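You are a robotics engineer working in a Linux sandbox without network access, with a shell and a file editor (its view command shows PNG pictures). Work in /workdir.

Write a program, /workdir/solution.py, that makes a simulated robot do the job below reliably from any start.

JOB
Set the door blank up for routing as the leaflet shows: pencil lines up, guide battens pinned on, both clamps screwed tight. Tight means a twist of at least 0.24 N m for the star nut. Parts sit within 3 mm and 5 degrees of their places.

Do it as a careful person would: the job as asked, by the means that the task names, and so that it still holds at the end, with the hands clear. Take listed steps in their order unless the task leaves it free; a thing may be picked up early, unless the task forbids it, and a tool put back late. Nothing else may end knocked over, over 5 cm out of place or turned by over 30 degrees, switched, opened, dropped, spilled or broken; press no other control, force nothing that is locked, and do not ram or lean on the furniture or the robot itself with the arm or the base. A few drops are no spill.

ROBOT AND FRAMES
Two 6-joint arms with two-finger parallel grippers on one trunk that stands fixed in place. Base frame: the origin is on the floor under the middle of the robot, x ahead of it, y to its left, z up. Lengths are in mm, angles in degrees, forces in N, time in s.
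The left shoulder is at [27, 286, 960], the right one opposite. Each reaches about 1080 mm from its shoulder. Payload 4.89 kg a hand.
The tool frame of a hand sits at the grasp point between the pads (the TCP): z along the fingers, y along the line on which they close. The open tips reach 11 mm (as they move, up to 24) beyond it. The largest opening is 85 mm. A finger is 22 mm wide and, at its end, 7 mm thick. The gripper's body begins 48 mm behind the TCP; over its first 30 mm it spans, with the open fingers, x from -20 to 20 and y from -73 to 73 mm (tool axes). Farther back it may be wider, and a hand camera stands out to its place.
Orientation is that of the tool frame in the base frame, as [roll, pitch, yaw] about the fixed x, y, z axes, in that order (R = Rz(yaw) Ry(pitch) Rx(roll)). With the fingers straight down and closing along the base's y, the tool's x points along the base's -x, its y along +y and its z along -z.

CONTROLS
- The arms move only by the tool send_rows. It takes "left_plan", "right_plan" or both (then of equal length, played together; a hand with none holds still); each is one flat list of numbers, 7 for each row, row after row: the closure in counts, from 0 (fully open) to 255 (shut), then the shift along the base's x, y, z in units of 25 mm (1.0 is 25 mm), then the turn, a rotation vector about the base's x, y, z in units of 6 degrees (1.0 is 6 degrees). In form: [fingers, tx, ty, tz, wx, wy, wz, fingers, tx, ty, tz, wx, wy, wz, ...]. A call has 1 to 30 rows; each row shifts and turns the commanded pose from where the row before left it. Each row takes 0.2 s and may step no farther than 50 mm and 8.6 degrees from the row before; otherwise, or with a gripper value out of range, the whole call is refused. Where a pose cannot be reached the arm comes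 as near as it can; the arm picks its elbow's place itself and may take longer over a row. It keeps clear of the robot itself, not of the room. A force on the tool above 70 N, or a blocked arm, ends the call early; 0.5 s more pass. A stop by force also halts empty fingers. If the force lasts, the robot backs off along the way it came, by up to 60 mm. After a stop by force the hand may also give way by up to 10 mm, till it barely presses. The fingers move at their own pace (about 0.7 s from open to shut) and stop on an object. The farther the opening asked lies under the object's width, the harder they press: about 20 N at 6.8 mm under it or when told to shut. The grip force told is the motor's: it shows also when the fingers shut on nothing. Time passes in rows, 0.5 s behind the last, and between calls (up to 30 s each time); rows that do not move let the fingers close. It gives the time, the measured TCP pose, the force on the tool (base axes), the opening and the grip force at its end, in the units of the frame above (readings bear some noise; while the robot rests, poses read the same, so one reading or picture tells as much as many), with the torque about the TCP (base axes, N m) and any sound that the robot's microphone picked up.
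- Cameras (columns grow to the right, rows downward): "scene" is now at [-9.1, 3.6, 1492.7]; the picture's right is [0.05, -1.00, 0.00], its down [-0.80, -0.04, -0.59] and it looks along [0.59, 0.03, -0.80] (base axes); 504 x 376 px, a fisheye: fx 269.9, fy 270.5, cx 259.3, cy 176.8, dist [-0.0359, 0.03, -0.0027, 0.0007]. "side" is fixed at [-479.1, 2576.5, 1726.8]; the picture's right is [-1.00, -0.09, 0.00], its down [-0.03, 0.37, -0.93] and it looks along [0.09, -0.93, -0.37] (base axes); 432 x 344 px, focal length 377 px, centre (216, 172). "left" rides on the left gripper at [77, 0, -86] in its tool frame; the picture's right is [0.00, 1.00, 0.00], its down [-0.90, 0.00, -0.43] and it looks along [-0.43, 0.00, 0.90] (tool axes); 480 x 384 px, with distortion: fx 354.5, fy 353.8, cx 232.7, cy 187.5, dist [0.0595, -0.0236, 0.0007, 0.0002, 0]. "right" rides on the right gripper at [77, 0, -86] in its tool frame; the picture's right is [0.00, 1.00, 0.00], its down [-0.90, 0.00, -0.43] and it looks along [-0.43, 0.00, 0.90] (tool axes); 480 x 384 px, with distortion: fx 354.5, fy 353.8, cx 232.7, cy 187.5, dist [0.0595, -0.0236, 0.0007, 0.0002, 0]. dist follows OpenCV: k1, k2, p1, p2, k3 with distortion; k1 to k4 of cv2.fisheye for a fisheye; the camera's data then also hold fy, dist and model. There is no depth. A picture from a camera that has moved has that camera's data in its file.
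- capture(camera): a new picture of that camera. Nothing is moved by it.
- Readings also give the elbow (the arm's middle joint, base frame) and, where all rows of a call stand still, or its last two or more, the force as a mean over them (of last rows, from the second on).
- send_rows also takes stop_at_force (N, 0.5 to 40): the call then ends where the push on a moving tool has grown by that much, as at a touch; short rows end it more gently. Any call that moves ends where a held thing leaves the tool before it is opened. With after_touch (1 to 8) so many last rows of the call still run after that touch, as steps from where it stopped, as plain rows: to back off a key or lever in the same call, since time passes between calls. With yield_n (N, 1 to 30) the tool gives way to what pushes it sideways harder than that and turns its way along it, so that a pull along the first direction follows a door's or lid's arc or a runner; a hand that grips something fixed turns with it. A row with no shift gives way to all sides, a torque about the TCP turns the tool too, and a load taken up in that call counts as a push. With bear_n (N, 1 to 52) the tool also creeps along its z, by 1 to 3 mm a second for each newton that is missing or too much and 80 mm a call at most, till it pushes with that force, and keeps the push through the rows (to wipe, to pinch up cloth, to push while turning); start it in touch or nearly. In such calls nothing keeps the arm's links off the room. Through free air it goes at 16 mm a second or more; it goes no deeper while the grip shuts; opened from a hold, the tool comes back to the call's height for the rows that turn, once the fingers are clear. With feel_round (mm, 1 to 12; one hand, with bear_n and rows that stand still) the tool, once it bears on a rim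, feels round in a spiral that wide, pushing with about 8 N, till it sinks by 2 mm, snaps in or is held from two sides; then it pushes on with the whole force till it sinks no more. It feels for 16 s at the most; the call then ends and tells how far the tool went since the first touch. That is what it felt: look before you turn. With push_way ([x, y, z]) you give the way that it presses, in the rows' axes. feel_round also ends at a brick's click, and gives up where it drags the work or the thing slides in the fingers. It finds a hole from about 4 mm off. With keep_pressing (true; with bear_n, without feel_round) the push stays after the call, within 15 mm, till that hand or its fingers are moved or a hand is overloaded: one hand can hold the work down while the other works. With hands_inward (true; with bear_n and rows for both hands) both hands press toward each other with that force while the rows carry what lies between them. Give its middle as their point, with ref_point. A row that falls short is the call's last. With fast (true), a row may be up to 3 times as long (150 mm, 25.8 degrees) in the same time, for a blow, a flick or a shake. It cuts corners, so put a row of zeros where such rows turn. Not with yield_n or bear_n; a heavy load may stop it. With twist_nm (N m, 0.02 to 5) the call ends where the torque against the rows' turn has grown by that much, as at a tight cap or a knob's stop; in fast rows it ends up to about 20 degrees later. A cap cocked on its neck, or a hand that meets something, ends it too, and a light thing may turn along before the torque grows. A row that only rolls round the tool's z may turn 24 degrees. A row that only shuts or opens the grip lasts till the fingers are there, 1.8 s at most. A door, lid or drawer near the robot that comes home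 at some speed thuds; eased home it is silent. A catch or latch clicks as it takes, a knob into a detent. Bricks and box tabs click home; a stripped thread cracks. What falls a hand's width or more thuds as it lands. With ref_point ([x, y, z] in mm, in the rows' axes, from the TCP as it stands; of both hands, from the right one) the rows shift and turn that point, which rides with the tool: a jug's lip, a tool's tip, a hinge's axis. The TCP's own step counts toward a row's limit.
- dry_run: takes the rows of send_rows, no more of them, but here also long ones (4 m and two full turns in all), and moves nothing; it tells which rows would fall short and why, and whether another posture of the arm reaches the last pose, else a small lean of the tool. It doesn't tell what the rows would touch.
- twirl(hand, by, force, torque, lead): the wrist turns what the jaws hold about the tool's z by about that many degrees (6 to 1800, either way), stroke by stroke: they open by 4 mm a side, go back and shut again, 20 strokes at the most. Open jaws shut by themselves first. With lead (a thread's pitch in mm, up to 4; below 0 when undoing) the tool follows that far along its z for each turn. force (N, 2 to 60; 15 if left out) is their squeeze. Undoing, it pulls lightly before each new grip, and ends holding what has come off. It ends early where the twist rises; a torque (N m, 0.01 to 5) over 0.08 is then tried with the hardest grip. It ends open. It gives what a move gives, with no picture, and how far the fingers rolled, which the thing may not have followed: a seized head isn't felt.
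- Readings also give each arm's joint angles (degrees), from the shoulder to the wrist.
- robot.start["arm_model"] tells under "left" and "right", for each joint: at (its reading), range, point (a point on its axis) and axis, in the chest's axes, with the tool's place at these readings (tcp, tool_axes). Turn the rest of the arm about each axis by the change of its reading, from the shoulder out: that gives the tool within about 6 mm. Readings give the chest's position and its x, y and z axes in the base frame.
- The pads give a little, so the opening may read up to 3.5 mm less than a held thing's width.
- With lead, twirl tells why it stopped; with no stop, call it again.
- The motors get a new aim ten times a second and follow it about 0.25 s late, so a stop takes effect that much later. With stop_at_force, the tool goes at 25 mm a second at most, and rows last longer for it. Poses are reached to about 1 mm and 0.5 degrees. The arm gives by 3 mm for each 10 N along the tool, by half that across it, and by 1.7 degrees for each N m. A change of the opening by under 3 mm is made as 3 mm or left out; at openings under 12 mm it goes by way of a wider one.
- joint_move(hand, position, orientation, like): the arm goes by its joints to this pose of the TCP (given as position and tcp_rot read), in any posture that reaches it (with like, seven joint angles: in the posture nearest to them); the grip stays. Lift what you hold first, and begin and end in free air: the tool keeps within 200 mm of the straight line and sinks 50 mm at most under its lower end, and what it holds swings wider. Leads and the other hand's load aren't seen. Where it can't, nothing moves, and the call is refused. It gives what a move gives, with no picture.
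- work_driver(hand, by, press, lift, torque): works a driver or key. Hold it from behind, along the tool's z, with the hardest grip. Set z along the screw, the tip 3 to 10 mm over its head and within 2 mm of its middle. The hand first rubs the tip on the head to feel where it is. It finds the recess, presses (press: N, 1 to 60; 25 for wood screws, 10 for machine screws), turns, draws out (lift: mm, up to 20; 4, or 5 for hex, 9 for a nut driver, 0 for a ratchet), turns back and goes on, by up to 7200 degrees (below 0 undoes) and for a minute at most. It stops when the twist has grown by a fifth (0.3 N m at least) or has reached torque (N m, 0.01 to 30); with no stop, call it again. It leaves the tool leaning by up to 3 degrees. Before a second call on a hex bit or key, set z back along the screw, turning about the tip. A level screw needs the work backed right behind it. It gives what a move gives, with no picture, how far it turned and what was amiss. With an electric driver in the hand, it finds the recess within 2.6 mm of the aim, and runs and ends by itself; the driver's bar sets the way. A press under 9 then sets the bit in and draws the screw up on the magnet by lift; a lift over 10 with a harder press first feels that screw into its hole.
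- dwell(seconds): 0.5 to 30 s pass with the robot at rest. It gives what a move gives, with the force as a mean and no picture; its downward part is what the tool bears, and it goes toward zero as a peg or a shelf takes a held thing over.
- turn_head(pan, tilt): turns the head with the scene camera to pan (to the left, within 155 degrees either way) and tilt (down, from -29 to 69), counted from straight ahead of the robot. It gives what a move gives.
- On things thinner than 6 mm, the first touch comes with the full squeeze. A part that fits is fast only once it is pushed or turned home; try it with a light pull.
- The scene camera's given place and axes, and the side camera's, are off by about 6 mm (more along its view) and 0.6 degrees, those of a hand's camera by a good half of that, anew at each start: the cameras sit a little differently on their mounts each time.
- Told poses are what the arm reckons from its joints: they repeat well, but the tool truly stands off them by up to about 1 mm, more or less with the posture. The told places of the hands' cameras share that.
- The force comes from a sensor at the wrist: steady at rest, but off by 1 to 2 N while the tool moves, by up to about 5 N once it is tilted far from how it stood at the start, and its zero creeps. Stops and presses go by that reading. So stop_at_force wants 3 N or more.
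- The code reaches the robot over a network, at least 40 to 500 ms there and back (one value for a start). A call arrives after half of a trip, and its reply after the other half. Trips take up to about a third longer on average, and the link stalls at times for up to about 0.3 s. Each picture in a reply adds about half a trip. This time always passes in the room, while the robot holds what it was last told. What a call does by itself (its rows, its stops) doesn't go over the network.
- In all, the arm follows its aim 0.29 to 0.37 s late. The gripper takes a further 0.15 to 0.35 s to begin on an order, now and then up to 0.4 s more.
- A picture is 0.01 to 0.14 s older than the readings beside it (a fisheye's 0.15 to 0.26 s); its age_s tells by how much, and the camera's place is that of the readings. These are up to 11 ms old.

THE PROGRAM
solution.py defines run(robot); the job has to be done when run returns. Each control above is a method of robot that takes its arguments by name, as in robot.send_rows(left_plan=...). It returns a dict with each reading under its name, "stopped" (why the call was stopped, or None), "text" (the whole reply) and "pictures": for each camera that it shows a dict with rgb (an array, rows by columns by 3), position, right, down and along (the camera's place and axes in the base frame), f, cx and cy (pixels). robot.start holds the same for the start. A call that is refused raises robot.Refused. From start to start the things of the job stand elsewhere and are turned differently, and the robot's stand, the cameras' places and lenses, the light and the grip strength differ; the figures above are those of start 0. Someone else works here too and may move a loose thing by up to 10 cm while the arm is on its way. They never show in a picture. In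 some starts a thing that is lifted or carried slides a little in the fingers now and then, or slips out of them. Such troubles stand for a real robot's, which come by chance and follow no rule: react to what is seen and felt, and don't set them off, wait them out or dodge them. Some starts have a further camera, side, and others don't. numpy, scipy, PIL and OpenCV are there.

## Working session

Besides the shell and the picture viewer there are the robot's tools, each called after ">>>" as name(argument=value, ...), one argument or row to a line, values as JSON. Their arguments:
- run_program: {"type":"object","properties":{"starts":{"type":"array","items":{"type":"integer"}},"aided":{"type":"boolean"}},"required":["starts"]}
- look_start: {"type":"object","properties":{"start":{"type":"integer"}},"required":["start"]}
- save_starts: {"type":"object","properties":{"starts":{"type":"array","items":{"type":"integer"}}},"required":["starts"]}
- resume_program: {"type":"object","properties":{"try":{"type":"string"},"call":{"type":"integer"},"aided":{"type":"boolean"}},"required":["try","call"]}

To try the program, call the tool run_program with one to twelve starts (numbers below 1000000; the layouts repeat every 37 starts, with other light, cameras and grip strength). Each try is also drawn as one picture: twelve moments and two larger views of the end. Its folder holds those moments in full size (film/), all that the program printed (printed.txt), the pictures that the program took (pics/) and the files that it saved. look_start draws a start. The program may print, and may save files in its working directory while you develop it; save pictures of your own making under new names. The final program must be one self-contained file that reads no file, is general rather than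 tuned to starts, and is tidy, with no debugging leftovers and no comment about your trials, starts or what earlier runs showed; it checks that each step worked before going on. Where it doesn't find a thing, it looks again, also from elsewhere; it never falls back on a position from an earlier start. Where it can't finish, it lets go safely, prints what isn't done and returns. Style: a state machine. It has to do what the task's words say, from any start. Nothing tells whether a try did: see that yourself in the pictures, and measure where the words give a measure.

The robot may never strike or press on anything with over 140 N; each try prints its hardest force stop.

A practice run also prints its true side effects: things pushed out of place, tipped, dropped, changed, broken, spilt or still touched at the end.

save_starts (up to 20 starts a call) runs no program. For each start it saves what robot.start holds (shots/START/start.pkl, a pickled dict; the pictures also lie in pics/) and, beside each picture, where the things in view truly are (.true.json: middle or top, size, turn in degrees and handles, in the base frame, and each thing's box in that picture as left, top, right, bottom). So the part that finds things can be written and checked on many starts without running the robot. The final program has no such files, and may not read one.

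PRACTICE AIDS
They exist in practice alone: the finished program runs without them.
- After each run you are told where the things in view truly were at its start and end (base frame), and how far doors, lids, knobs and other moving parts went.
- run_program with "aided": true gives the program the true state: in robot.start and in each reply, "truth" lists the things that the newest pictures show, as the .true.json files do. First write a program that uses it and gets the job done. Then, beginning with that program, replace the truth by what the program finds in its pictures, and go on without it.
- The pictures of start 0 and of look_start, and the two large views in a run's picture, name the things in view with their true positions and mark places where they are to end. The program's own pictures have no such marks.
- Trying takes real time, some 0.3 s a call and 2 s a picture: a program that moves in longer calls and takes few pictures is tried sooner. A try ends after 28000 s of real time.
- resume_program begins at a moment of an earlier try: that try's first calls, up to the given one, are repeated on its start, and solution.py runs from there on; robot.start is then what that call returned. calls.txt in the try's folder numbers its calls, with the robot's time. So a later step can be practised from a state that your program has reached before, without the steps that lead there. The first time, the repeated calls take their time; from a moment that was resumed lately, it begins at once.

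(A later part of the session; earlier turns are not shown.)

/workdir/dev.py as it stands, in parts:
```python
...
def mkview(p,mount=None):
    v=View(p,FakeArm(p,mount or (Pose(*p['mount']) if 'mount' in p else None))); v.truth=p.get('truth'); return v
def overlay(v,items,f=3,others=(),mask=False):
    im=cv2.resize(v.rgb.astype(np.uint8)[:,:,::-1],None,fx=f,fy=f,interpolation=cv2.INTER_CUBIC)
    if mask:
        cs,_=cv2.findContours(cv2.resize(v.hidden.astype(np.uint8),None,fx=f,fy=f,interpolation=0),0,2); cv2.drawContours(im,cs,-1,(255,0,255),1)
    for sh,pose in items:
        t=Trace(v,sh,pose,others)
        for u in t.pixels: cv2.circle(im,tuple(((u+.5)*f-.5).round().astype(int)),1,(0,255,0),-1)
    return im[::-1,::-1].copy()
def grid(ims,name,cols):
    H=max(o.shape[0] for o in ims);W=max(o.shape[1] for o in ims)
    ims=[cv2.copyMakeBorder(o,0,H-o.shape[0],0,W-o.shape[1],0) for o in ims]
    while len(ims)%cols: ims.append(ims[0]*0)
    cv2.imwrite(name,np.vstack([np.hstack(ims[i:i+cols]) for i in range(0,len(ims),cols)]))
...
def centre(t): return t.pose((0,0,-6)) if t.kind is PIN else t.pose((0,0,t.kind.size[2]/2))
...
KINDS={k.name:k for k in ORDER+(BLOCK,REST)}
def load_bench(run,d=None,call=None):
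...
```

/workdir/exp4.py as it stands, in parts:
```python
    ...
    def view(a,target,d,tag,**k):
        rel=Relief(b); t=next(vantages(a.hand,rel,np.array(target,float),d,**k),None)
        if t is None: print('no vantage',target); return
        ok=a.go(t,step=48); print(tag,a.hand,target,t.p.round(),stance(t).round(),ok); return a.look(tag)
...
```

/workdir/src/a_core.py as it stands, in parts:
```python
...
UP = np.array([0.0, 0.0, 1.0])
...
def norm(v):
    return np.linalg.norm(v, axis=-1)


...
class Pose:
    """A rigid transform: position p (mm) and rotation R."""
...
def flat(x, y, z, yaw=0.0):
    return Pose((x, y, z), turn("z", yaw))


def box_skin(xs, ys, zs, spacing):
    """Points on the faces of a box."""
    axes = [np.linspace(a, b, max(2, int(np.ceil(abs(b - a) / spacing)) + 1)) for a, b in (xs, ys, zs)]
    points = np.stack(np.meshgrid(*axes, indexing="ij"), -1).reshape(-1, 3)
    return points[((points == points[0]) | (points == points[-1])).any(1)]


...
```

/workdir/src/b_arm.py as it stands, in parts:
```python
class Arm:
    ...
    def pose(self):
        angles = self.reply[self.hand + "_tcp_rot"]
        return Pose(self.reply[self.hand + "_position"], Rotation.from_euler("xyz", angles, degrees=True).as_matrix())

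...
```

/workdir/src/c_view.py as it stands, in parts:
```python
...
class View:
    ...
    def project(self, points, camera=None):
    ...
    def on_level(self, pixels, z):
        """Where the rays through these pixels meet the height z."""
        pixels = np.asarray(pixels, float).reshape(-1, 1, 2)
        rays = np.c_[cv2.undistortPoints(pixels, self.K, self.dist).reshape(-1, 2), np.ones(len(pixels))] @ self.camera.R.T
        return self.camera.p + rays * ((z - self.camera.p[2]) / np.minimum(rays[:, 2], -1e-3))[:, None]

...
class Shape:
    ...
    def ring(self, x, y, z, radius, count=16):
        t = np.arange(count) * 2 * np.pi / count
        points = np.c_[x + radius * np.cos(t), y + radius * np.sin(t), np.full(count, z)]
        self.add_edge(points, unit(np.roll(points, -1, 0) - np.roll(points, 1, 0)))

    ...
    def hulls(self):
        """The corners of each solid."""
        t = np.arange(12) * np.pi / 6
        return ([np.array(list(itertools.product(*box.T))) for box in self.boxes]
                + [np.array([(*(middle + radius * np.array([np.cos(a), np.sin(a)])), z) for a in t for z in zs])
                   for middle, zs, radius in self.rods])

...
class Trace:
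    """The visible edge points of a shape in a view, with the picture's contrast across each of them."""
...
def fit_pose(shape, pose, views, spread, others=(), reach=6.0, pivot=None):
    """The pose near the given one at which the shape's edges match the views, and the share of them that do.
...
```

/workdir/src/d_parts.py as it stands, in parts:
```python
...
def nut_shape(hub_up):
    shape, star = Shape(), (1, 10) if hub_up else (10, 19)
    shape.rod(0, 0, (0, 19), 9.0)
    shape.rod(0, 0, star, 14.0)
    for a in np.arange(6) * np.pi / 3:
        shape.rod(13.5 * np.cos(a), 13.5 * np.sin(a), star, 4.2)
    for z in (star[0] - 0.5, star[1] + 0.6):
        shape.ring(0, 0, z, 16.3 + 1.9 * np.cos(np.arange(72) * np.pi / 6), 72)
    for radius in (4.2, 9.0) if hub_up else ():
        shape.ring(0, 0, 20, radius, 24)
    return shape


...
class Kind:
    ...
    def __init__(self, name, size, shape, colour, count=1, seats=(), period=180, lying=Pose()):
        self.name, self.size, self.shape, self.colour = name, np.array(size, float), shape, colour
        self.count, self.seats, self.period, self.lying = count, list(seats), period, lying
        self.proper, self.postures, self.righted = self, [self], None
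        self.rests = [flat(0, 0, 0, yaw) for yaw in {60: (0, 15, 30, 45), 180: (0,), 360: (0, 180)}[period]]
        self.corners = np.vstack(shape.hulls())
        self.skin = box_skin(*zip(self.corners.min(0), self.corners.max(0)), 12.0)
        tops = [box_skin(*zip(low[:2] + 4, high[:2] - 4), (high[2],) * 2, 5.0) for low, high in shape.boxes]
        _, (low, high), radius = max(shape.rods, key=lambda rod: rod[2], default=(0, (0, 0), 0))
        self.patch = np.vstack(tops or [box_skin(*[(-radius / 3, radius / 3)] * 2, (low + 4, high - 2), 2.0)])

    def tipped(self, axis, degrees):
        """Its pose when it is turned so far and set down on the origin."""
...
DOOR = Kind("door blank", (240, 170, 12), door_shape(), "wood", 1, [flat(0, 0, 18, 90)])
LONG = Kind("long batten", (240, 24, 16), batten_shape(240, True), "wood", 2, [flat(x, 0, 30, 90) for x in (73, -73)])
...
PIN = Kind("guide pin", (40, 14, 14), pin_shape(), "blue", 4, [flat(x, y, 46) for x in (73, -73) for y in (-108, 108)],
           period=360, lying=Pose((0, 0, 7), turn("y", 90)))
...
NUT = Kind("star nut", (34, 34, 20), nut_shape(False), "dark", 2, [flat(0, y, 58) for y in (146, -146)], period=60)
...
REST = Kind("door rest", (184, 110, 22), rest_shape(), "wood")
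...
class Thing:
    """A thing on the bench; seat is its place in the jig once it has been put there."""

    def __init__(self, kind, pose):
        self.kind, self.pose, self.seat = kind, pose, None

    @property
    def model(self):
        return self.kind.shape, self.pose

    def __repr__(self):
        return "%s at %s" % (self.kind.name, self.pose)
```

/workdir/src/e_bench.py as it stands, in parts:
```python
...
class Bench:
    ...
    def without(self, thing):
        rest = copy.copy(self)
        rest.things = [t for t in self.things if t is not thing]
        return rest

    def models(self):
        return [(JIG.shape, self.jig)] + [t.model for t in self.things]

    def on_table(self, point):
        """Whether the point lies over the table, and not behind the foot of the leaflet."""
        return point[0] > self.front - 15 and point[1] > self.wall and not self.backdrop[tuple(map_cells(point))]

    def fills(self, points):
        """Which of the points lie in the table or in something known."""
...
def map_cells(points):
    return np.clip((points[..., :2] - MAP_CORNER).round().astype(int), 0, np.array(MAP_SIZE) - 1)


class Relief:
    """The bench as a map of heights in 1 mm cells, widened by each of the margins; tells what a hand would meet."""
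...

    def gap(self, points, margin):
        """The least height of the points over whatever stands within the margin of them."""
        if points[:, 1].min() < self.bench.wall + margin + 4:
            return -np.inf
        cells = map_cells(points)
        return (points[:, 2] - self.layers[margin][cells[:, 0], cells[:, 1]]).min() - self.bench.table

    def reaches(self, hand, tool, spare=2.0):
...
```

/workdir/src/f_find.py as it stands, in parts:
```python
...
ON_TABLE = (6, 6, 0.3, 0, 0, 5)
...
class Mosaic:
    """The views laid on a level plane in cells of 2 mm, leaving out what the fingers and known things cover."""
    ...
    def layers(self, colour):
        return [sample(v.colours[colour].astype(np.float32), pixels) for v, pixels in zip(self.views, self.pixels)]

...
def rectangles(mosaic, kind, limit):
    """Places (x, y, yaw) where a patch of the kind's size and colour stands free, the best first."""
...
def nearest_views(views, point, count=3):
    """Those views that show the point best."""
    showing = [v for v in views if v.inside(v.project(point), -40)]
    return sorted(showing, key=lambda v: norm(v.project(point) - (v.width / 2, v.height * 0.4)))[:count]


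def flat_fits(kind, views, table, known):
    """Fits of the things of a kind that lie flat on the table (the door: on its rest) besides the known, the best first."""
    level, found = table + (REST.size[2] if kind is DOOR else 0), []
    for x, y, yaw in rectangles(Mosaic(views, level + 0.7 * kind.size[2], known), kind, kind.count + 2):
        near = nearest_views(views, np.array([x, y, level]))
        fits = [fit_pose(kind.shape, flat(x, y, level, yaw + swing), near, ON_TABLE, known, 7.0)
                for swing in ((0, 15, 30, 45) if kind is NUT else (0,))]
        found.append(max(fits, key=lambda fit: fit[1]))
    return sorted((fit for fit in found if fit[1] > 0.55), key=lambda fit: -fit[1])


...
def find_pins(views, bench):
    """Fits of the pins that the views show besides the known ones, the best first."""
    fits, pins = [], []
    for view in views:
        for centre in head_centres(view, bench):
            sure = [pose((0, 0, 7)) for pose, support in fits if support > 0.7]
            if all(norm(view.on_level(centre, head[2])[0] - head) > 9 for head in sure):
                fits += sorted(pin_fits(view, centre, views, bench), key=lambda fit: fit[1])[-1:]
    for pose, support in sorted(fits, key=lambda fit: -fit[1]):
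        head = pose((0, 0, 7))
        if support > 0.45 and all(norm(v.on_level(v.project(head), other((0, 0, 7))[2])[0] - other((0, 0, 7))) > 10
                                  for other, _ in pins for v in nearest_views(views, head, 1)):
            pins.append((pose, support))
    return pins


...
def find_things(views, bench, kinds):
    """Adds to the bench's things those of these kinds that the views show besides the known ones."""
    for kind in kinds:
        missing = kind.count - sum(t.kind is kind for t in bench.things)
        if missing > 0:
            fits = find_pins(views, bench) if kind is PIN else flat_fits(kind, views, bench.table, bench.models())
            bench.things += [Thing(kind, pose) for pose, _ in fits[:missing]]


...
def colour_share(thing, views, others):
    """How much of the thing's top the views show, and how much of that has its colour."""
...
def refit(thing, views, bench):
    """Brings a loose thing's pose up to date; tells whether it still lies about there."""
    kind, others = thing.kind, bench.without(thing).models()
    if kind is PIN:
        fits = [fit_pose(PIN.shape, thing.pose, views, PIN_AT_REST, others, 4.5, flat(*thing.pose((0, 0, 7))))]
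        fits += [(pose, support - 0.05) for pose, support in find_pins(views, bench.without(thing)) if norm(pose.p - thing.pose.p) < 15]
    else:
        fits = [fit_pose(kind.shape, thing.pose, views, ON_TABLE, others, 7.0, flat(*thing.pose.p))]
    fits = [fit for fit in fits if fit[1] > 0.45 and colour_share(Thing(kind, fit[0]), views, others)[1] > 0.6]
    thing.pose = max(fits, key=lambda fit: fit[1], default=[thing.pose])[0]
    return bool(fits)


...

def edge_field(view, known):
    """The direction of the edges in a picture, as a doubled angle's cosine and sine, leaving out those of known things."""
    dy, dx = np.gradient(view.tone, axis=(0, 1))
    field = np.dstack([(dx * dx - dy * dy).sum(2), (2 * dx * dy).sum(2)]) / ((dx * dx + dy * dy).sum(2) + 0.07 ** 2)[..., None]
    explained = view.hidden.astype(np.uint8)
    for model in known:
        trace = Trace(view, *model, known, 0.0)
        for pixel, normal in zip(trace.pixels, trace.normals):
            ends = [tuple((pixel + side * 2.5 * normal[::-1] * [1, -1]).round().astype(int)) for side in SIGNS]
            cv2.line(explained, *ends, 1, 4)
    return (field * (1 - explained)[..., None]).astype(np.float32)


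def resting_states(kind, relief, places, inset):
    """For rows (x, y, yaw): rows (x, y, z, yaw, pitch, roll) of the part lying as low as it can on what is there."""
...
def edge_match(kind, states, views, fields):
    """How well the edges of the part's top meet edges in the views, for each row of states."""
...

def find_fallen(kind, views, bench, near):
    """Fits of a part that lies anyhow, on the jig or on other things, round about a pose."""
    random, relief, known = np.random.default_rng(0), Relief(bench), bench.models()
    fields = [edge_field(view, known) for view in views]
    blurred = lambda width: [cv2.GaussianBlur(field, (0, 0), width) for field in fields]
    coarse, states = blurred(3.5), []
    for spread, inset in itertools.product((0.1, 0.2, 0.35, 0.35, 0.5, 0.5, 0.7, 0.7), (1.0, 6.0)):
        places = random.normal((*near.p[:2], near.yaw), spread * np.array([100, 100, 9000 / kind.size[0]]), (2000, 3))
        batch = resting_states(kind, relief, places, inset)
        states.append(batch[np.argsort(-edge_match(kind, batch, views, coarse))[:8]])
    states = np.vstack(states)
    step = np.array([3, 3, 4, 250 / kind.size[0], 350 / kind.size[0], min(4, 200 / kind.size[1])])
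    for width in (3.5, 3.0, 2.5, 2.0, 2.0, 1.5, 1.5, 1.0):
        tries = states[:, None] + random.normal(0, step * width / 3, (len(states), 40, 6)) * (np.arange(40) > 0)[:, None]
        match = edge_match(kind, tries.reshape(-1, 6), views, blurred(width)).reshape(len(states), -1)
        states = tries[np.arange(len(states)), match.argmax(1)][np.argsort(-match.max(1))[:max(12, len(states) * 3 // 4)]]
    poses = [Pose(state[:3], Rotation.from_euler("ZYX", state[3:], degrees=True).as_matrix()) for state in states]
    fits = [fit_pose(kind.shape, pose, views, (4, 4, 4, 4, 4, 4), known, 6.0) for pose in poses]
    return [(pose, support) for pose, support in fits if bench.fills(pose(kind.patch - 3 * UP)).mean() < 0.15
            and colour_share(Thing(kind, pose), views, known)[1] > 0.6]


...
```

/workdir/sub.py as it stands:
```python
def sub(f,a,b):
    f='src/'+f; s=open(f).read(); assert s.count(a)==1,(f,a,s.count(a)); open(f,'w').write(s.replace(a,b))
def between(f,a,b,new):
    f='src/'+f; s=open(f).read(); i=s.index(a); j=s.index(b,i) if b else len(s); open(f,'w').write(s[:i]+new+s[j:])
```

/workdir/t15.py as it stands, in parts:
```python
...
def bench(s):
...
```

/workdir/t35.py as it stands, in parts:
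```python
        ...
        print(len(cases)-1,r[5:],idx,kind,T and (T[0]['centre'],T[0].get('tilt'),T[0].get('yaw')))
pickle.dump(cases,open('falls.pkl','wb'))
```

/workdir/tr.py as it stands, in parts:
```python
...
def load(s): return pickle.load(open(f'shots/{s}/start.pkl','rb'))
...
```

```bash
cd /workdir && cat > e1.py <<'E'
from sub import *
sub('d_parts.py','''    """A thing on the bench; seat is its place in the jig once it has been put there."""

    def __init__(self, kind, pose):
        self.kind, self.pose, self.seat = kind, pose, None
''','''    """A thing on the bench. Support tells how well pictures match it; seat is its place in the jig, once it is there."""

    def __init__(self, kind, pose, support=0.0):
        self.kind, self.pose, self.support, self.seat = kind, pose, support, None
''')
between('f_find.py','def flat_fits(','SHANK = ','''def ranked(things):
    """The best matching first; a part counts as fallen over only where that matches clearly better."""
    return sorted(things, key=lambda thing: 0.05 * (thing.kind is not thing.kind.proper) - thing.support)


def fit_at(kind, place, views, known, spread):
    """The best fit of a kind among the ways in which it may rest on a place."""
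    poses = [place * rest for rest in kind.rests]
    fits = [fit_pose(kind.shape, pose, views, spread, known, 7.0, place) for pose in poses[:4]]
    if max(support for _, support in fits) < 0.75:
        poses = sorted(poses[4:], key=lambda pose: -sum(Trace(view, kind.shape, pose, reach=3).clearness for view in views))
        fits += [fit_pose(kind.shape, pose, views, spread, known, 7.0, place) for pose in poses[:16]]
    return Thing(kind, *max(fits, key=lambda fit: fit[1]))


def flat_fits(kind, views, table, known):
    """The things of a kind that lie on the table (the door: on its rest) besides the known, the best first."""
    level, found = table + (REST.size[2] if kind is DOOR else 0), []
    for x, y, yaw in rectangles(Mosaic(views, level + 0.7 * kind.size[2], known), kind, kind.count + 2):
        place = flat(x, y, level, yaw)
        found += ranked(fit_at(posture, place, nearest_views(views, place.p), known, ON_TABLE) for posture in kind.postures)[:1]
    return ranked(thing for thing in found if thing.support > 0.55)


''')
sub('f_find.py','''        if support > 0.45 and all(norm(v.on_level(v.project(head), other((0, 0, 7))[2])[0] - other((0, 0, 7))) > 10
                                  for other, _ in pins for v in nearest_views(views, head, 1)):
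            pins.append((pose, support))
''','''        if support > 0.45 and all(norm(view.on_level(view.project(head), other[2])[0] - other) > 10
                                  for other in (pin.pose((0, 0, 7)) for pin in pins) for view in nearest_views(views, head, 1)):
            pins.append(Thing(PIN, pose, support))
''')
sub('f_find.py','"""Fits of the pins that the views show','"""The pins that the views show')
sub('f_find.py','''        missing = kind.count - sum(t.kind is kind for t in bench.things)
        if missing > 0:
            fits = find_pins(views, bench) if kind is PIN else flat_fits(kind, views, bench.table, bench.models())
            bench.things += [Thing(kind, pose) for pose, _ in fits[:missing]]
''','''        missing = kind.count - sum(t.kind.proper is kind for t in bench.things)
        if missing > 0:
            found = find_pins(views, bench) if kind is PIN else flat_fits(kind, views, bench.table, bench.models())
            bench.things += found[:missing]
''')
sub('f_find.py','''        fits += [(pose, support - 0.05) for pose, support in find_pins(views, bench.without(thing)) if norm(pose.p - thing.pose.p) < 15]''',
'''        fits += [(t.pose, t.support - 0.05) for t in find_pins(views, bench.without(thing)) if norm(t.pose.p - thing.pose.p) < 15]''')
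between('f_find.py','def find_fallen(',None,'''def find_fallen(kind, views, bench, near, spread):
    """Fits of a part that lies anyhow, on the jig or on other things, within about the spread (mm) of a pose."""
    random, relief, known = np.random.default_rng(0), Relief(bench), bench.models()
    fields = [edge_field(view, known) for view in views]
    blurred = lambda width: [cv2.GaussianBlur(field, (0, 0), width) for field in fields]
    coarse, states = blurred(3.5), []
    for scale, inset in itertools.product(np.linspace(0.1, 1, int(spread / 9)) * spread, (1.0, 6.0)):
        places = random.normal((*near.p[:2], near.yaw), scale * np.array([1, 1, 110 / kind.size[0]]), (2000, 3))
        places[::2, 2] += 180
        batch = resting_states(kind, relief, places, inset)
        states.append(batch[np.argsort(-edge_match(kind, batch, views, coarse))[:8]])
    states = np.vstack(states)
    step = np.array([3, 3, 4, 250 / kind.size[0], 350 / kind.size[0], min(4, 200 / kind.size[1])])
    for width in (3.5, 3.0, 2.5, 2.0, 2.0, 1.5, 1.5, 1.0):
        tries = states[:, None] + random.normal(0, step * width / 3, (len(states), 40, 6)) * (np.arange(40) > 0)[:, None]
        match = edge_match(kind, tries.reshape(-1, 6), views, blurred(width)).reshape(len(states), -1)
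        states = tries[np.arange(len(states)), match.argmax(1)][np.argsort(-match.max(1))[:max(12, len(states) * 2 // 3)]]
    poses = [Pose(state[:3], Rotation.from_euler("ZYX", state[3:], degrees=True).as_matrix()) for state in states]
    things = [Thing(kind, *fit_pose(kind.shape, pose, views, (4, 4, 4, 4, 4, 4), known, 6.0)) for pose in poses]
    return [t for t in things if bench.fills(t.pose(kind.patch - 3 * UP)).mean() < 0.15 and colour_share(t, views, known)[1] > 0.6]


def locate(kind, views, bench, near, spread):
    """Fits of a part that is not among the known things, round about a pose."""
    if kind is PIN:
        return find_pins(views, bench)
    found = flat_fits(kind, views, bench.table, bench.models())
    if not found or found[0].support < 0.85:
        for thing in (t for posture in kind.postures for t in find_fallen(posture, views, bench, near, spread)):
            found.append(Thing(thing.kind, thing.pose, thing.support - 0.05))
    return found
''')
E
python3 e1.py && cat > t37.py <<'E'
import sys,time
exec(open('dev.py').read())
cases=pickle.load(open('falls.pkl','rb'))
def name(t): return 'posture%d'%t.kind.proper.postures.index(t.kind)
sel=eval(sys.argv[1]) if len(sys.argv)>1 else range(len(cases))
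for n in sel:
    c=cases[n]; kind=KINDS[c['kind']]; b=load_bench(c['run'],c['d'])
    if kind is PIN and len(sys.argv)<3: continue
    for k in range(0,len(c['shots']),2):
        V=[mkview(s) for s in c['shots'][k:k+2]]; t0=time.time()
        F=ranked(locate(kind,V,b,Pose(*c['near']),(70,110,150)[k//2]))
        T=c['truth']; o=[]
        for p in kind.postures:
            f=[t for t in F if t.kind is p][:1]
            o+=['%s %.2f d%.1f lean %.0f%s'%(name(t),t.support,norm(centre(t)-T['centre']),t.pose.lean,'*'*(t is F[0])) for t in f]
        print(n,k,c['kind'],T['centre'],T['tilt'],o,'%.1fs'%(time.time()-t0),flush=True)
E
python3 t37.py
```

```text
0 0 backing strip [675.0, -183.0, 749.0] 0 ['posture0 0.94 d1.4 lean 0*'] 0.6s
1 0 backing strip [897.0, -40.0, 764.0] 0 ['posture0 0.95 d1.3 lean 0*'] 4.9s
2 0 star nut [671.0, -83.0, 750.0] 0 ['posture0 0.90 d1.0 lean 0*'] 2.5s
5 0 clamp bar [778.0, -516.0, 746.0] 0 ['posture0 0.93 d0.9 lean 0*'] 0.4s
6 0 long batten [957.0, -93.0, 788.0] 20 ['posture0 0.90 d3.0 lean 19*', 'posture1 0.61 d2.5 lean 20', 'posture2 0.32 d78.4 lean 19'] 14.1s
7 0 short batten [839.0, -147.0, 801.0] 0 ['posture0 0.88 d1.3 lean 1*', 'posture1 0.57 d5.0 lean 9', 'posture2 0.38 d77.0 lean 6'] 12.5s
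8 0 backing strip [639.0, 90.0, 749.0] 0 ['posture0 0.99 d1.0 lean 0*'] 1.0s
9 0 door blank [824.0, 25.0, 813.0] 17 ['posture0 0.93 d0.6 lean 17*'] 7.8s
10 0 short batten [958.0, -365.0, 748.0] 0 ['posture0 0.96 d1.4 lean 0*'] 0.8s
11 0 short batten [761.0, -301.0, 752.0] 90 ['posture0 0.60 d259.2 lean 54*', 'posture1 0.58 d296.9 lean 53', 'posture2 0.29 d239.1 lean 10'] 14.1s
11 2 short batten [761.0, -301.0, 752.0] 90 ['posture1 0.56 d536.2 lean 0', 'posture2 0.93 d0.4 lean 0*'] 0.8s
11 4 short batten [761.0, -301.0, 752.0] 90 ['posture0 0.57 d323.6 lean 54', 'posture1 0.67 d320.1 lean 57', 'posture2 0.87 d13.1 lean 12*'] 24.4s
16 0 clamp bar [877.0, -270.0, 746.0] 0 ['posture0 0.90 d0.5 lean 0*'] 0.2s
17 0 star nut [850.0, -394.0, 750.0] 180 ['posture0 0.84 d9.5 lean 4*', 'posture1 0.83 d1.0 lean 0'] 6.7s
18 0 star nut [850.0, -378.0, 750.0] 180 ['posture0 0.81 d9.5 lean 5*', 'posture1 0.76 d0.6 lean 0'] 6.4s
19 0 long batten [318.0, 150.0, 8.0] 180 ['posture2 0.53 d882.0 lean 15*'] 12.6s
19 2 long batten [318.0, 150.0, 8.0] 180 ['posture0 0.47 d892.1 lean 27', 'posture1 0.32 d886.3 lean 3', 'posture2 0.58 d896.6 lean 18*'] 20.5s
19 4 long batten [318.0, 150.0, 8.0] 180 ['posture1 0.62 d1055.8 lean 46*', 'posture2 0.59 d919.8 lean 13'] 25.5s
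20 0 backing strip [690.0, -178.0, 749.0] 0 ['posture0 0.91 d0.2 lean 0*'] 0.9s
21 0 long batten [665.0, -38.0, 748.0] 0 ['posture0 1.00 d0.9 lean 0*'] 1.0s
22 0 short batten [712.0, -38.0, 757.0] 164 ['posture0 0.80 d9.3 lean 13', 'posture1 0.92 d1.3 lean 15*', 'posture2 0.50 d32.7 lean 16'] 12.3s
26 0 door blank [941.0, 347.0, 768.0] 0 ['posture0 1.00 d0.8 lean 0*'] 0.6s
27 0 long batten [891.0, -27.0, 793.0] 0 ['posture0 0.88 d0.1 lean 1*', 'posture1 0.84 d2.7 lean 3', 'posture2 0.57 d147.1 lean 24'] 12.6s
28 0 long batten [829.0, -123.0, 790.0] 159 ['posture0 0.37 d146.3 lean 24', 'posture1 0.89 d0.9 lean 20*', 'posture2 0.36 d217.5 lean 36'] 11.6s
28 2 long batten [829.0, -123.0, 790.0] 159 ['posture0 0.40 d197.2 lean 51', 'posture1 0.80 d189.9 lean 63*', 'posture2 0.40 d204.3 lean 63'] 22.0s
28 4 long batten [829.0, -123.0, 790.0] 159 ['posture1 0.83 d205.7 lean 55*', 'posture2 0.47 d248.5 lean 57'] 24.3s
29 0 door blank [851.0, 300.0, 768.0] 0 ['posture0 1.00 d1.0 lean 0*'] 0.7s
30 0 long batten [871.0, -53.0, 793.0] 180 ['posture0 0.69 d7.5 lean 4', 'posture1 0.87 d0.7 lean 5*', 'posture2 0.47 d172.2 lean 17'] 11.8s
31 0 door blank [906.0, 281.0, 768.0] 0 ['posture0 0.93 d1.4 lean 0*'] 0.9s
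32 0 short batten [875.0, -200.0, 778.0] 159 ['posture0 0.70 d5.5 lean 22', 'posture1 0.83 d0.8 lean 21*', 'posture2 0.43 d20.8 lean 21'] 11.5s
32 2 short batten [875.0, -200.0, 778.0] 159 ['posture0 0.76 d4.9 lean 22', 'posture1 0.84 d0.7 lean 21*', 'posture2 0.59 d324.0 lean 0'] 16.2s
33 0 short batten [885.0, -216.0, 772.0] 22 ['posture0 0.46 d204.5 lean 1*', 'posture1 0.46 d25.0 lean 23', 'posture2 0.40 d194.8 lean 8'] 11.4s
33 2 short batten [885.0, -216.0, 772.0] 22 ['posture0 0.87 d1.3 lean 22*', 'posture1 0.51 d39.4 lean 72', 'posture2 0.45 d25.5 lean 38'] 17.7s
38 0 clamp bar [832.0, -311.0, 746.0] 180 ['posture0 0.93 d0.6 lean 0*'] 0.2s
39 0 clamp bar [753.0, -327.0, 746.0] 0 ['posture0 1.00 d1.0 lean 0*'] 0.2s
40 0 star nut [726.0, -416.0, 750.0] 0 ['posture0 0.84 d0.8 lean 4*', 'posture1 0.52 d0.7 lean 10'] 5.5s
41 0 star nut [655.0, -104.0, 753.0] 47 ['posture0 0.89 d1.3 lean 47*'] 2.9s
42 0 backing strip [880.0, -42.0, 772.0] 15 ['posture0 0.90 d1.1 lean 16*'] 4.9s
43 0 backing strip [646.0, -211.0, 749.0] 0 ['posture0 1.00 d0.3 lean 0*'] 1.1s
44 0 door blank [798.0, 234.0, 787.0] 15 ['posture0 0.94 d1.2 lean 15*'] 6.6s
45 0 long batten [693.0, -54.0, 748.0] 0 ['posture0 0.94 d0.5 lean 0*'] 1.2s
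46 0 short batten [857.0, -304.0, 748.0] 0 ['posture0 0.97 d0.6 lean 0*'] 0.8s
47 0 short batten [844.0, -254.0, 748.0] 0 ['posture0 0.97 d0.4 lean 0*'] 0.8s
48 0 short batten [682.0, -31.0, 748.0] 0 ['posture0 1.00 d0.6 lean 0*'] 0.8s
49 0 clamp bar [844.0, -416.0, 746.0] 0 ['posture0 1.00 d0.9 lean 0*'] 0.2s
50 0 star nut [840.0, -186.0, 823.0] 0 ['posture0 0.79 d0.1 lean 1*'] 5.5s
50 2 star nut [840.0, -186.0, 823.0] 0 ['posture0 0.80 d0.8 lean 5*', 'posture1 0.55 d8.1 lean 5'] 9.1s
```

```bash
cd /workdir && cat > e1.py <<'E'
from sub import *
sub('f_find.py','''    return [t for t in things if bench.fills(t.pose(kind.patch - 3 * UP)).mean() < 0.15 and colour_share(t, views, known)[1] > 0.6]
''','''    return [thing for thing in things if lies_still(thing, relief) and colour_share(thing, views, known)[1] > 0.6]
''')
sub('f_find.py','''def find_fallen(''','''def lies_still(thing, relief):
    """Whether a thing can lie so: sunk into nothing, and borne on both sides of its middle."""
    kind, pose = thing.kind, thing.pose
    borne = kind.skin[relief.gaps(pose(kind.skin), 4) < 5, 0]
    return relief.bench.fills(pose(kind.core)).mean() < 0.1 and borne.min(initial=99) < 8 and borne.max(initial=-99) > -8


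def find_fallen(''')
sub('e_bench.py','''    def gap(self, points, margin):
        """The least height of the points over whatever stands within the margin of them."""
        if points[:, 1].min() < self.bench.wall + margin + 4:
            return -np.inf
        cells = map_cells(points)
        return (points[:, 2] - self.layers[margin][cells[:, 0], cells[:, 1]]).min() - self.bench.table
''','''    def gaps(self, points, margin):
        """The heights of the points over whatever stands within the margin of them."""
        cells = map_cells(points)
        return points[:, 2] - self.layers[margin][cells[:, 0], cells[:, 1]] - self.bench.table

    def gap(self, points, margin):
        return -np.inf if points[:, 1].min() < self.bench.wall + margin + 4 else self.gaps(points, margin).min()
''')
sub('d_parts.py','''        self.patch = np.vstack(tops or [box_skin(*[(-radius / 3, radius / 3)] * 2, (low + 4, high - 2), 2.0)])
''','''        self.patch = np.vstack(tops or [box_skin(*[(-radius / 3, radius / 3)] * 2, (low + 4, high - 2), 2.0)])
        self.core = np.vstack([box_skin(*zip(hull.min(0) + 3.5, hull.max(0) - 3.5), 6.0) for hull in shape.hulls()[:2]])
''')
E
python3 e1.py; python3 t37.py '[1,6,7,9,11,17,18,19,22,27,28,30,32,33,40,42,44,50]'
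```

```text
1 0 backing strip [897.0, -40.0, 764.0] 0 ['posture0 0.95 d1.3 lean 0*'] 7.0s
6 0 long batten [957.0, -93.0, 788.0] 20 ['posture0 0.90 d3.0 lean 19*', 'posture1 0.61 d2.5 lean 20', 'posture2 0.32 d78.4 lean 19'] 15.2s
7 0 short batten [839.0, -147.0, 801.0] 0 ['posture0 0.88 d1.3 lean 1*', 'posture1 0.57 d5.0 lean 9', 'posture2 0.35 d71.7 lean 8'] 11.4s
9 0 door blank [824.0, 25.0, 813.0] 17 ['posture0 0.93 d0.6 lean 17*'] 7.1s
11 0 short batten [761.0, -301.0, 752.0] 90 [] 11.0s
11 2 short batten [761.0, -301.0, 752.0] 90 ['posture1 0.56 d536.2 lean 0', 'posture2 0.93 d0.4 lean 0*'] 0.9s
11 4 short batten [761.0, -301.0, 752.0] 90 ['posture0 0.53 d18.7 lean 42', 'posture2 0.87 d13.1 lean 12*'] 22.4s
17 0 star nut [850.0, -394.0, 750.0] 180 ['posture0 0.70 d262.4 lean 47', 'posture1 0.83 d1.0 lean 0*'] 6.3s
18 0 star nut [850.0, -378.0, 750.0] 180 ['posture0 0.75 d2.4 lean 7*', 'posture1 0.76 d0.6 lean 0'] 6.8s
19 0 long batten [318.0, 150.0, 8.0] 180 [] 11.4s
19 2 long batten [318.0, 150.0, 8.0] 180 ['posture0 0.47 d892.1 lean 27*', 'posture2 0.51 d904.0 lean 20'] 22.2s
19 4 long batten [318.0, 150.0, 8.0] 180 ['posture1 0.38 d1062.1 lean 22', 'posture2 0.51 d914.1 lean 20*'] 25.7s
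22 0 short batten [712.0, -38.0, 757.0] 164 ['posture0 0.80 d9.3 lean 13', 'posture1 0.92 d1.3 lean 15*', 'posture2 0.50 d32.7 lean 16'] 13.1s
27 0 long batten [891.0, -27.0, 793.0] 0 ['posture0 0.88 d0.1 lean 1*', 'posture1 0.84 d2.7 lean 3', 'posture2 0.57 d147.1 lean 24'] 11.5s
28 0 long batten [829.0, -123.0, 790.0] 159 ['posture0 0.30 d161.0 lean 20', 'posture1 0.89 d0.9 lean 20*'] 11.4s
28 2 long batten [829.0, -123.0, 790.0] 159 [] 20.7s
28 4 long batten [829.0, -123.0, 790.0] 159 [] 27.4s
30 0 long batten [871.0, -53.0, 793.0] 180 ['posture0 0.55 d2.3 lean 3', 'posture1 0.87 d0.7 lean 5*'] 12.2s
32 0 short batten [875.0, -200.0, 778.0] 159 ['posture0 0.70 d5.5 lean 22', 'posture1 0.83 d0.8 lean 21*', 'posture2 0.35 d242.2 lean 19'] 16.4s
32 2 short batten [875.0, -200.0, 778.0] 159 ['posture0 0.76 d4.9 lean 22', 'posture1 0.84 d0.7 lean 21*', 'posture2 0.59 d324.0 lean 0'] 18.4s
33 0 short batten [885.0, -216.0, 772.0] 22 ['posture0 0.22 d191.6 lean 43', 'posture1 0.46 d25.0 lean 23*', 'posture2 0.40 d194.8 lean 8'] 10.4s
33 2 short batten [885.0, -216.0, 772.0] 22 ['posture0 0.87 d1.3 lean 22*', 'posture1 0.51 d39.4 lean 72', 'posture2 0.45 d25.5 lean 38'] 16.7s
40 0 star nut [726.0, -416.0, 750.0] 0 ['posture0 0.84 d0.8 lean 4*', 'posture1 0.52 d0.7 lean 10'] 8.6s
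42 0 backing strip [880.0, -42.0, 772.0] 15 ['posture0 0.90 d1.1 lean 16*'] 5.2s
44 0 door blank [798.0, 234.0, 787.0] 15 ['posture0 0.94 d1.2 lean 15*'] 6.6s
50 0 star nut [840.0, -186.0, 823.0] 0 ['posture0 0.79 d0.1 lean 1*'] 6.1s
50 2 star nut [840.0, -186.0, 823.0] 0 ['posture0 0.80 d0.8 lean 5*', 'posture1 0.55 d8.1 lean 5'] 8.4s
```

```bash
cd /workdir && cat > t38.py <<'E'
import sys,time
exec(open('dev.py').read())
cases=pickle.load(open('falls.pkl','rb'))
c=cases[28]; b=load_bench(c['run'],c['d']); kind=LONG.postures[1]
V=[mkview(s) for s in c['shots'][:2]]
t=ranked(find_fallen(kind,V,b,Pose(*c['near']),70))[0]; print(t,Pose(*c['near']))
st=np.r_[t.pose.p,Rotation.from_matrix(t.pose.R).as_euler('ZYX',degrees=True)][None]; print(st)
print(resting_states(kind,Relief(b),st[:,[0,1,3]],1.0),resting_states(kind,Relief(b),st[:,[0,1,3]],6.0))
ims=[]
for k in (0,2,4):
    V=[mkview(s) for s in c['shots'][k:k+2]]
    F=[cv2.GaussianBlur(edge_field(v,b.models()),(0,0),3.5) for v in V]
    print(edge_match(kind,st,V,F),edge_match(kind,resting_states(kind,Relief(b),st[:,[0,1,3]],6.0),V,F),fit_pose(kind.shape,t.pose,V,(4,)*6,b.models()))
    r=np.random.default_rng(0).normal((783,-18,79),(70,70,30),(4000,3)); S=resting_states(kind,Relief(b),r,1.0); m=edge_match(kind,S,V,F); i=np.argsort(-m)[:4]; print(np.c_[S[i],m[i]])
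    ims+=[overlay(v,[t.model],1) for v in V]
c=cases[17]; b=load_bench(c['run'],c['d']);V=[mkview(s) for s in c['shots'][:2]]
F=flat_fits(NUT,V,b.table,b.models()); print(F,b.things)
ims+=[overlay(v,[t.model for t in F],1) for v in V]
grid(ims,'v/a.png',4)
E
python3 t38.py
```

```text
long batten at (829.6, -119.8, 781.8; yaw -150.29, lean 20.16) (783.2, -18.3, 800.0; yaw 79.11, lean 0.00)
[[ 829.64 -119.81  781.8  -150.29   14.18  -14.48]]
[[ 829.64 -119.81  785.84 -150.29   11.86   -5.71]] [[ 829.64 -119.81  784.99 -150.29   11.86    3.43]]
[0.23] [0.18] ((829.6, -119.8, 781.8; yaw -150.29, lean 20.19), 0.9432241916656494)
[[993.61  22.34 740.42  93.06  -0.     0.     0.21]
 [589.04 -20.96 740.42  88.99  -0.     0.     0.19]
 [589.73  36.45 740.42  87.79  -0.     0.     0.17]
 [969.14 -18.8  775.68 109.06 -11.86  34.99   0.16]]
[0.36] [0.35] ((829.7, -119.8, 781.6; yaw -150.26, lean 20.63), 0.9425808191299438)
[[ 969.14  -18.8   775.68  109.06  -11.86   34.99    0.47]
 [ 993.61   22.34  740.42   93.06   -0.      0.      0.39]
 [1003.15  -39.15  757.2    85.76   -5.71  -15.64    0.28]
 [ 952.99   56.52  788.11  102.99   -8.53   20.3     0.28]]
[0.19] [0.19] ((829.3, -120.1, 781.7; yaw -150.09, lean 21.01), 0.9284794926643372)
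[[993.61  22.34 740.42  93.06  -0.     0.     0.39]
 [969.14 -18.8  775.68 109.06 -11.86  34.99   0.31]
 [954.46   7.46 789.01  63.95  11.86  26.57   0.28]
 [952.99  56.52 788.11 102.99  -8.53  20.3    0.27]]
[star nut at (850.1, -393.1, 740.4; yaw 93.29, lean 0.00), star nut at (759.9, -633.9, 747.1; yaw -21.91, lean 47.00)] [pin block at (669.5, 315.1, 740.4; yaw 89.99, lean 0.00), star nut at (633.1, -488.7, 740.5; yaw 61.46, lean 0.00), backing strip at (896.4, -40.2, 755.4; yaw 89.97, lean 0.00), backing strip at (782.4, -40.0, 755.8; yaw 89.92, lean 0.00), door rest at (850.4, 274.7, 742.2; yaw -0.06, lean 0.00), door blank at (839.4, -40.1, 773.8; yaw 89.92, lean 0.00), long batten at (912.8, -40.6, 785.3; yaw 90.01, lean 0.00), long batten at (766.5, -40.4, 785.3; yaw 90.05, lean 0.00), short batten at (839.8, 67.6, 785.1; yaw -0.11, lean 0.00), short batten at (839.3, -148.1, 785.4; yaw -0.02, lean 0.00), guide pin at (912.6, -148.4, 802.3; yaw -0.08, lean 0.00), guide pin at (912.4, 67.5, 801.0; yaw -0.03, lean 0.00), guide pin at (766.6, -148.4, 801.7; yaw 0.02, lean 0.00), guide pin at (766.5, 67.6, 800.7; yaw -0.02, lean 0.00), clamp bar at (839.8, 105.7, 801.0; yaw 90.01, lean 0.00), clamp bar at (839.6, -186.4, 801.0; yaw 89.96, lean 0.00)]
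```

View /workdir/v/a.png

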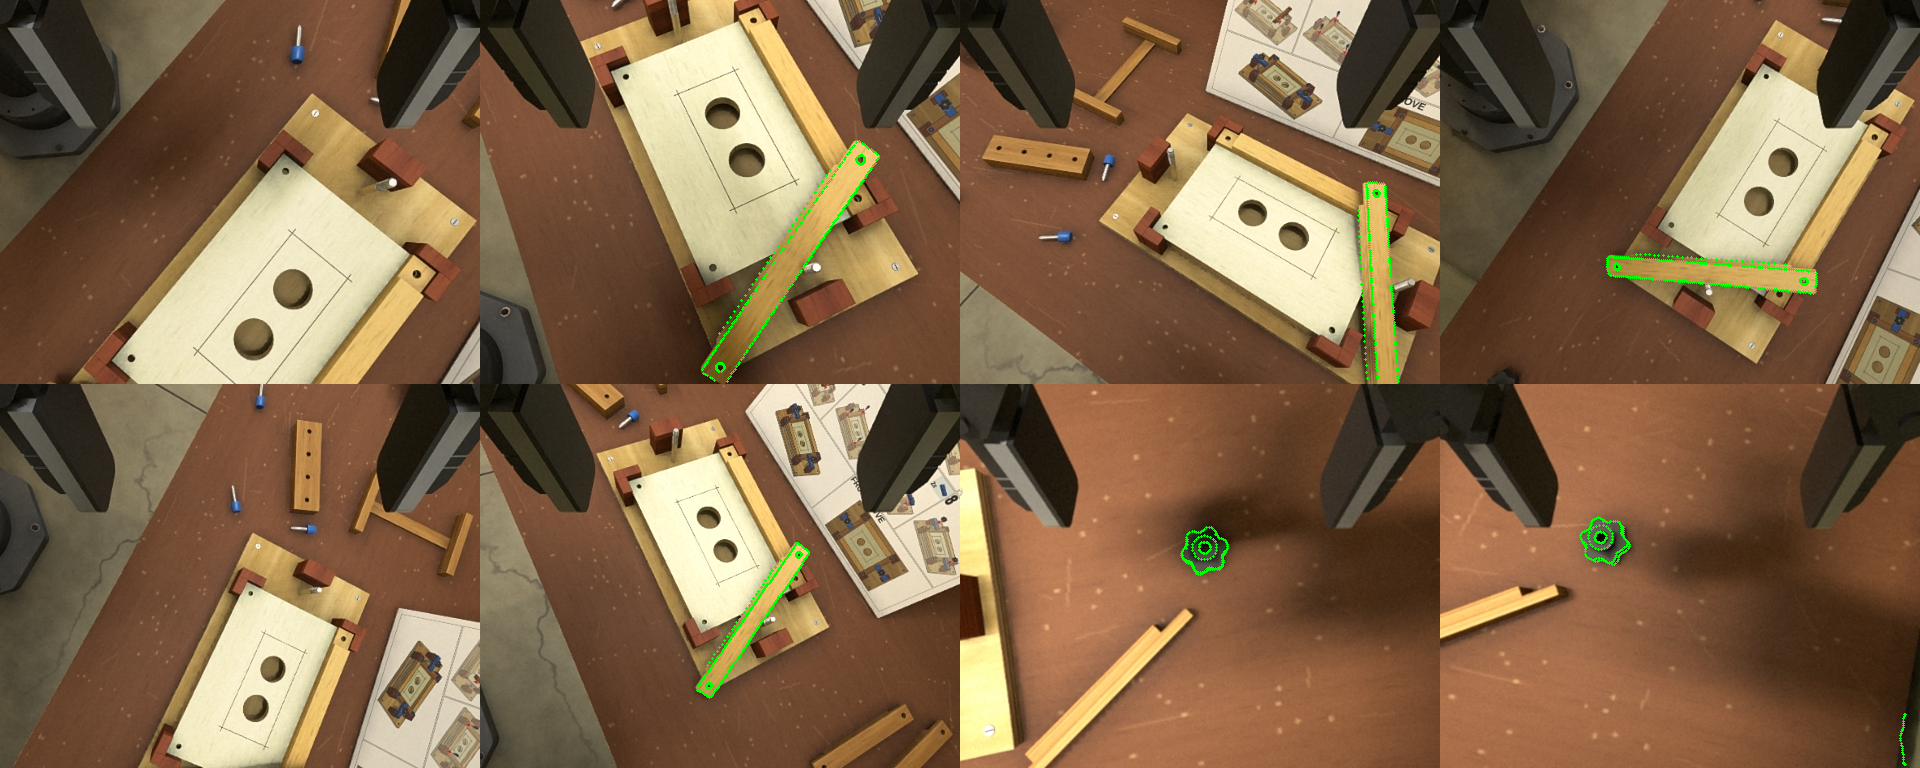

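```bash
cd /workdir && cat > e1.py <<'E'
from sub import *
sub('e_bench.py','''    def on_table(self, point):
        """Whether the point lies over the table, and not behind the foot of the leaflet."""
        return point[0] > self.front - 15 and point[1] > self.wall and not self.backdrop[tuple(map_cells(point))]
''','''    def on_table(self, points, inset=-15):
        """Which points lie over the table, and not behind the foot of the leaflet."""
        return (points[..., 0] > self.front + inset) & (points[..., 1] > self.wall) & ~self.backdrop[tuple(map_cells(points).T)]
''')
sub('f_find.py','''def edge_field(view, known):
    """The direction of the edges in a picture, as a doubled angle's cosine and sine, leaving out those of known things."""
''','''def edge_field(view, bench):
    """The direction of the edges over the table, as a doubled angle's cosine and sine, leaving out those of known things."""
''')
sub('f_find.py','''    explained = view.hidden.astype(np.uint8)
''','''    pixels, known = np.indices((view.width, view.height)).T, bench.models()
    elsewhere = ~bench.on_table(view.on_level(pixels, bench.table), 0).reshape(view.hidden.shape)
    explained = cv2.dilate(elsewhere.astype(np.uint8), np.ones((15, 15), np.uint8)) | view.hidden
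''')
sub('f_find.py','edge_field(view, known) for view','edge_field(view, bench) for view')
sub('f_find.py','''    return ranked(thing for thing in found if thing.support > 0.55)
''','''    return ranked(thing for thing in found if thing.support > 0.55 and colour_share(thing, views, known)[0] > 0.3)
''')
sub('f_find.py','''    """The best matching first; a part counts as fallen over only where that matches clearly better."""
    return sorted(things, key=lambda thing: 0.05 * (thing.kind is not thing.kind.proper) - thing.support)
''','''    return sorted(things, key=lambda thing: -thing.support)
''')
sub('d_parts.py','shape.ring(0, 0, 20, radius, 24)','shape.ring(0, 0, 20, radius, int(5 * radius))')
E
python3 e1.py; python3 t37.py '[6,11,17,18,19,22,27,28,30,32,33,40,41,50]'
```

```text
6 0 long batten [957.0, -93.0, 788.0] 20 ['posture0 0.90 d3.0 lean 19*', 'posture1 0.61 d2.5 lean 20', 'posture2 0.37 d22.7 lean 29'] 13.8s
11 0 short batten [761.0, -301.0, 752.0] 90 ['posture0 0.52 d203.9 lean 68', 'posture1 0.30 d259.9 lean 24', 'posture2 0.57 d16.4 lean 3*'] 12.9s
11 2 short batten [761.0, -301.0, 752.0] 90 ['posture1 0.56 d536.2 lean 0', 'posture2 0.93 d0.4 lean 0*'] 1.4s
11 4 short batten [761.0, -301.0, 752.0] 90 ['posture0 0.55 d20.1 lean 43', 'posture1 0.51 d13.8 lean 54', 'posture2 0.86 d12.3 lean 12*'] 24.5s
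17 0 star nut [850.0, -394.0, 750.0] 180 ['posture0 0.70 d262.4 lean 47', 'posture1 0.81 d0.9 lean 0*'] 7.4s
18 0 star nut [850.0, -378.0, 750.0] 180 ['posture0 0.75 d2.4 lean 7', 'posture1 0.83 d0.8 lean 0*'] 8.1s
19 0 long batten [318.0, 150.0, 8.0] 180 ['posture0 0.31 d897.0 lean 63*'] 13.4s
19 2 long batten [318.0, 150.0, 8.0] 180 ['posture0 0.47 d893.8 lean 28', 'posture2 0.51 d906.0 lean 19*'] 22.2s
19 4 long batten [318.0, 150.0, 8.0] 180 ['posture0 0.46 d900.6 lean 29', 'posture1 0.73 d900.9 lean 43*', 'posture2 0.59 d909.0 lean 24'] 24.7s
22 0 short batten [712.0, -38.0, 757.0] 164 ['posture0 0.80 d9.3 lean 13', 'posture1 0.92 d1.3 lean 15*', 'posture2 0.50 d32.7 lean 16'] 11.3s
27 0 long batten [891.0, -27.0, 793.0] 0 ['posture0 0.88 d0.1 lean 1*', 'posture1 0.84 d2.8 lean 3'] 12.7s
28 0 long batten [829.0, -123.0, 790.0] 159 ['posture1 0.63 d4.6 lean 8*', 'posture2 0.34 d158.6 lean 3'] 11.0s
28 2 long batten [829.0, -123.0, 790.0] 159 ['posture0 0.57 d5.9 lean 14', 'posture1 0.89 d1.0 lean 21*', 'posture2 0.37 d19.4 lean 17'] 19.3s
28 4 long batten [829.0, -123.0, 790.0] 159 ['posture0 0.65 d7.9 lean 16', 'posture1 0.88 d0.9 lean 21*', 'posture2 0.74 d167.5 lean 16'] 23.1s
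30 0 long batten [871.0, -53.0, 793.0] 180 ['posture0 0.54 d1.7 lean 3', 'posture1 0.87 d0.7 lean 5*'] 11.4s
32 0 short batten [875.0, -200.0, 778.0] 159 ['posture0 0.69 d6.3 lean 22', 'posture1 0.83 d0.8 lean 21*', 'posture2 0.27 d37.7 lean 20'] 10.2s
32 2 short batten [875.0, -200.0, 778.0] 159 ['posture0 0.77 d4.9 lean 22', 'posture1 0.84 d0.7 lean 21*', 'posture2 0.59 d324.0 lean 0'] 15.6s
33 0 short batten [885.0, -216.0, 772.0] 22 ['posture0 0.22 d191.6 lean 43', 'posture1 0.46 d25.0 lean 23*', 'posture2 0.40 d194.8 lean 8'] 10.2s
33 2 short batten [885.0, -216.0, 772.0] 22 ['posture0 0.87 d1.0 lean 22*', 'posture1 0.51 d39.4 lean 72', 'posture2 0.45 d25.5 lean 38'] 16.0s
40 0 star nut [726.0, -416.0, 750.0] 0 ['posture0 0.84 d0.8 lean 4*', 'posture1 0.59 d2.6 lean 18'] 5.3s
41 0 star nut [655.0, -104.0, 753.0] 47 ['posture0 0.89 d1.3 lean 47*'] 2.7s
50 0 star nut [840.0, -186.0, 823.0] 0 ['posture0 0.82 d0.2 lean 3*', 'posture1 0.57 d9.2 lean 4'] 5.6s
50 2 star nut [840.0, -186.0, 823.0] 0 ['posture0 0.80 d0.8 lean 5*', 'posture1 0.55 d8.0 lean 5'] 8.5s
```

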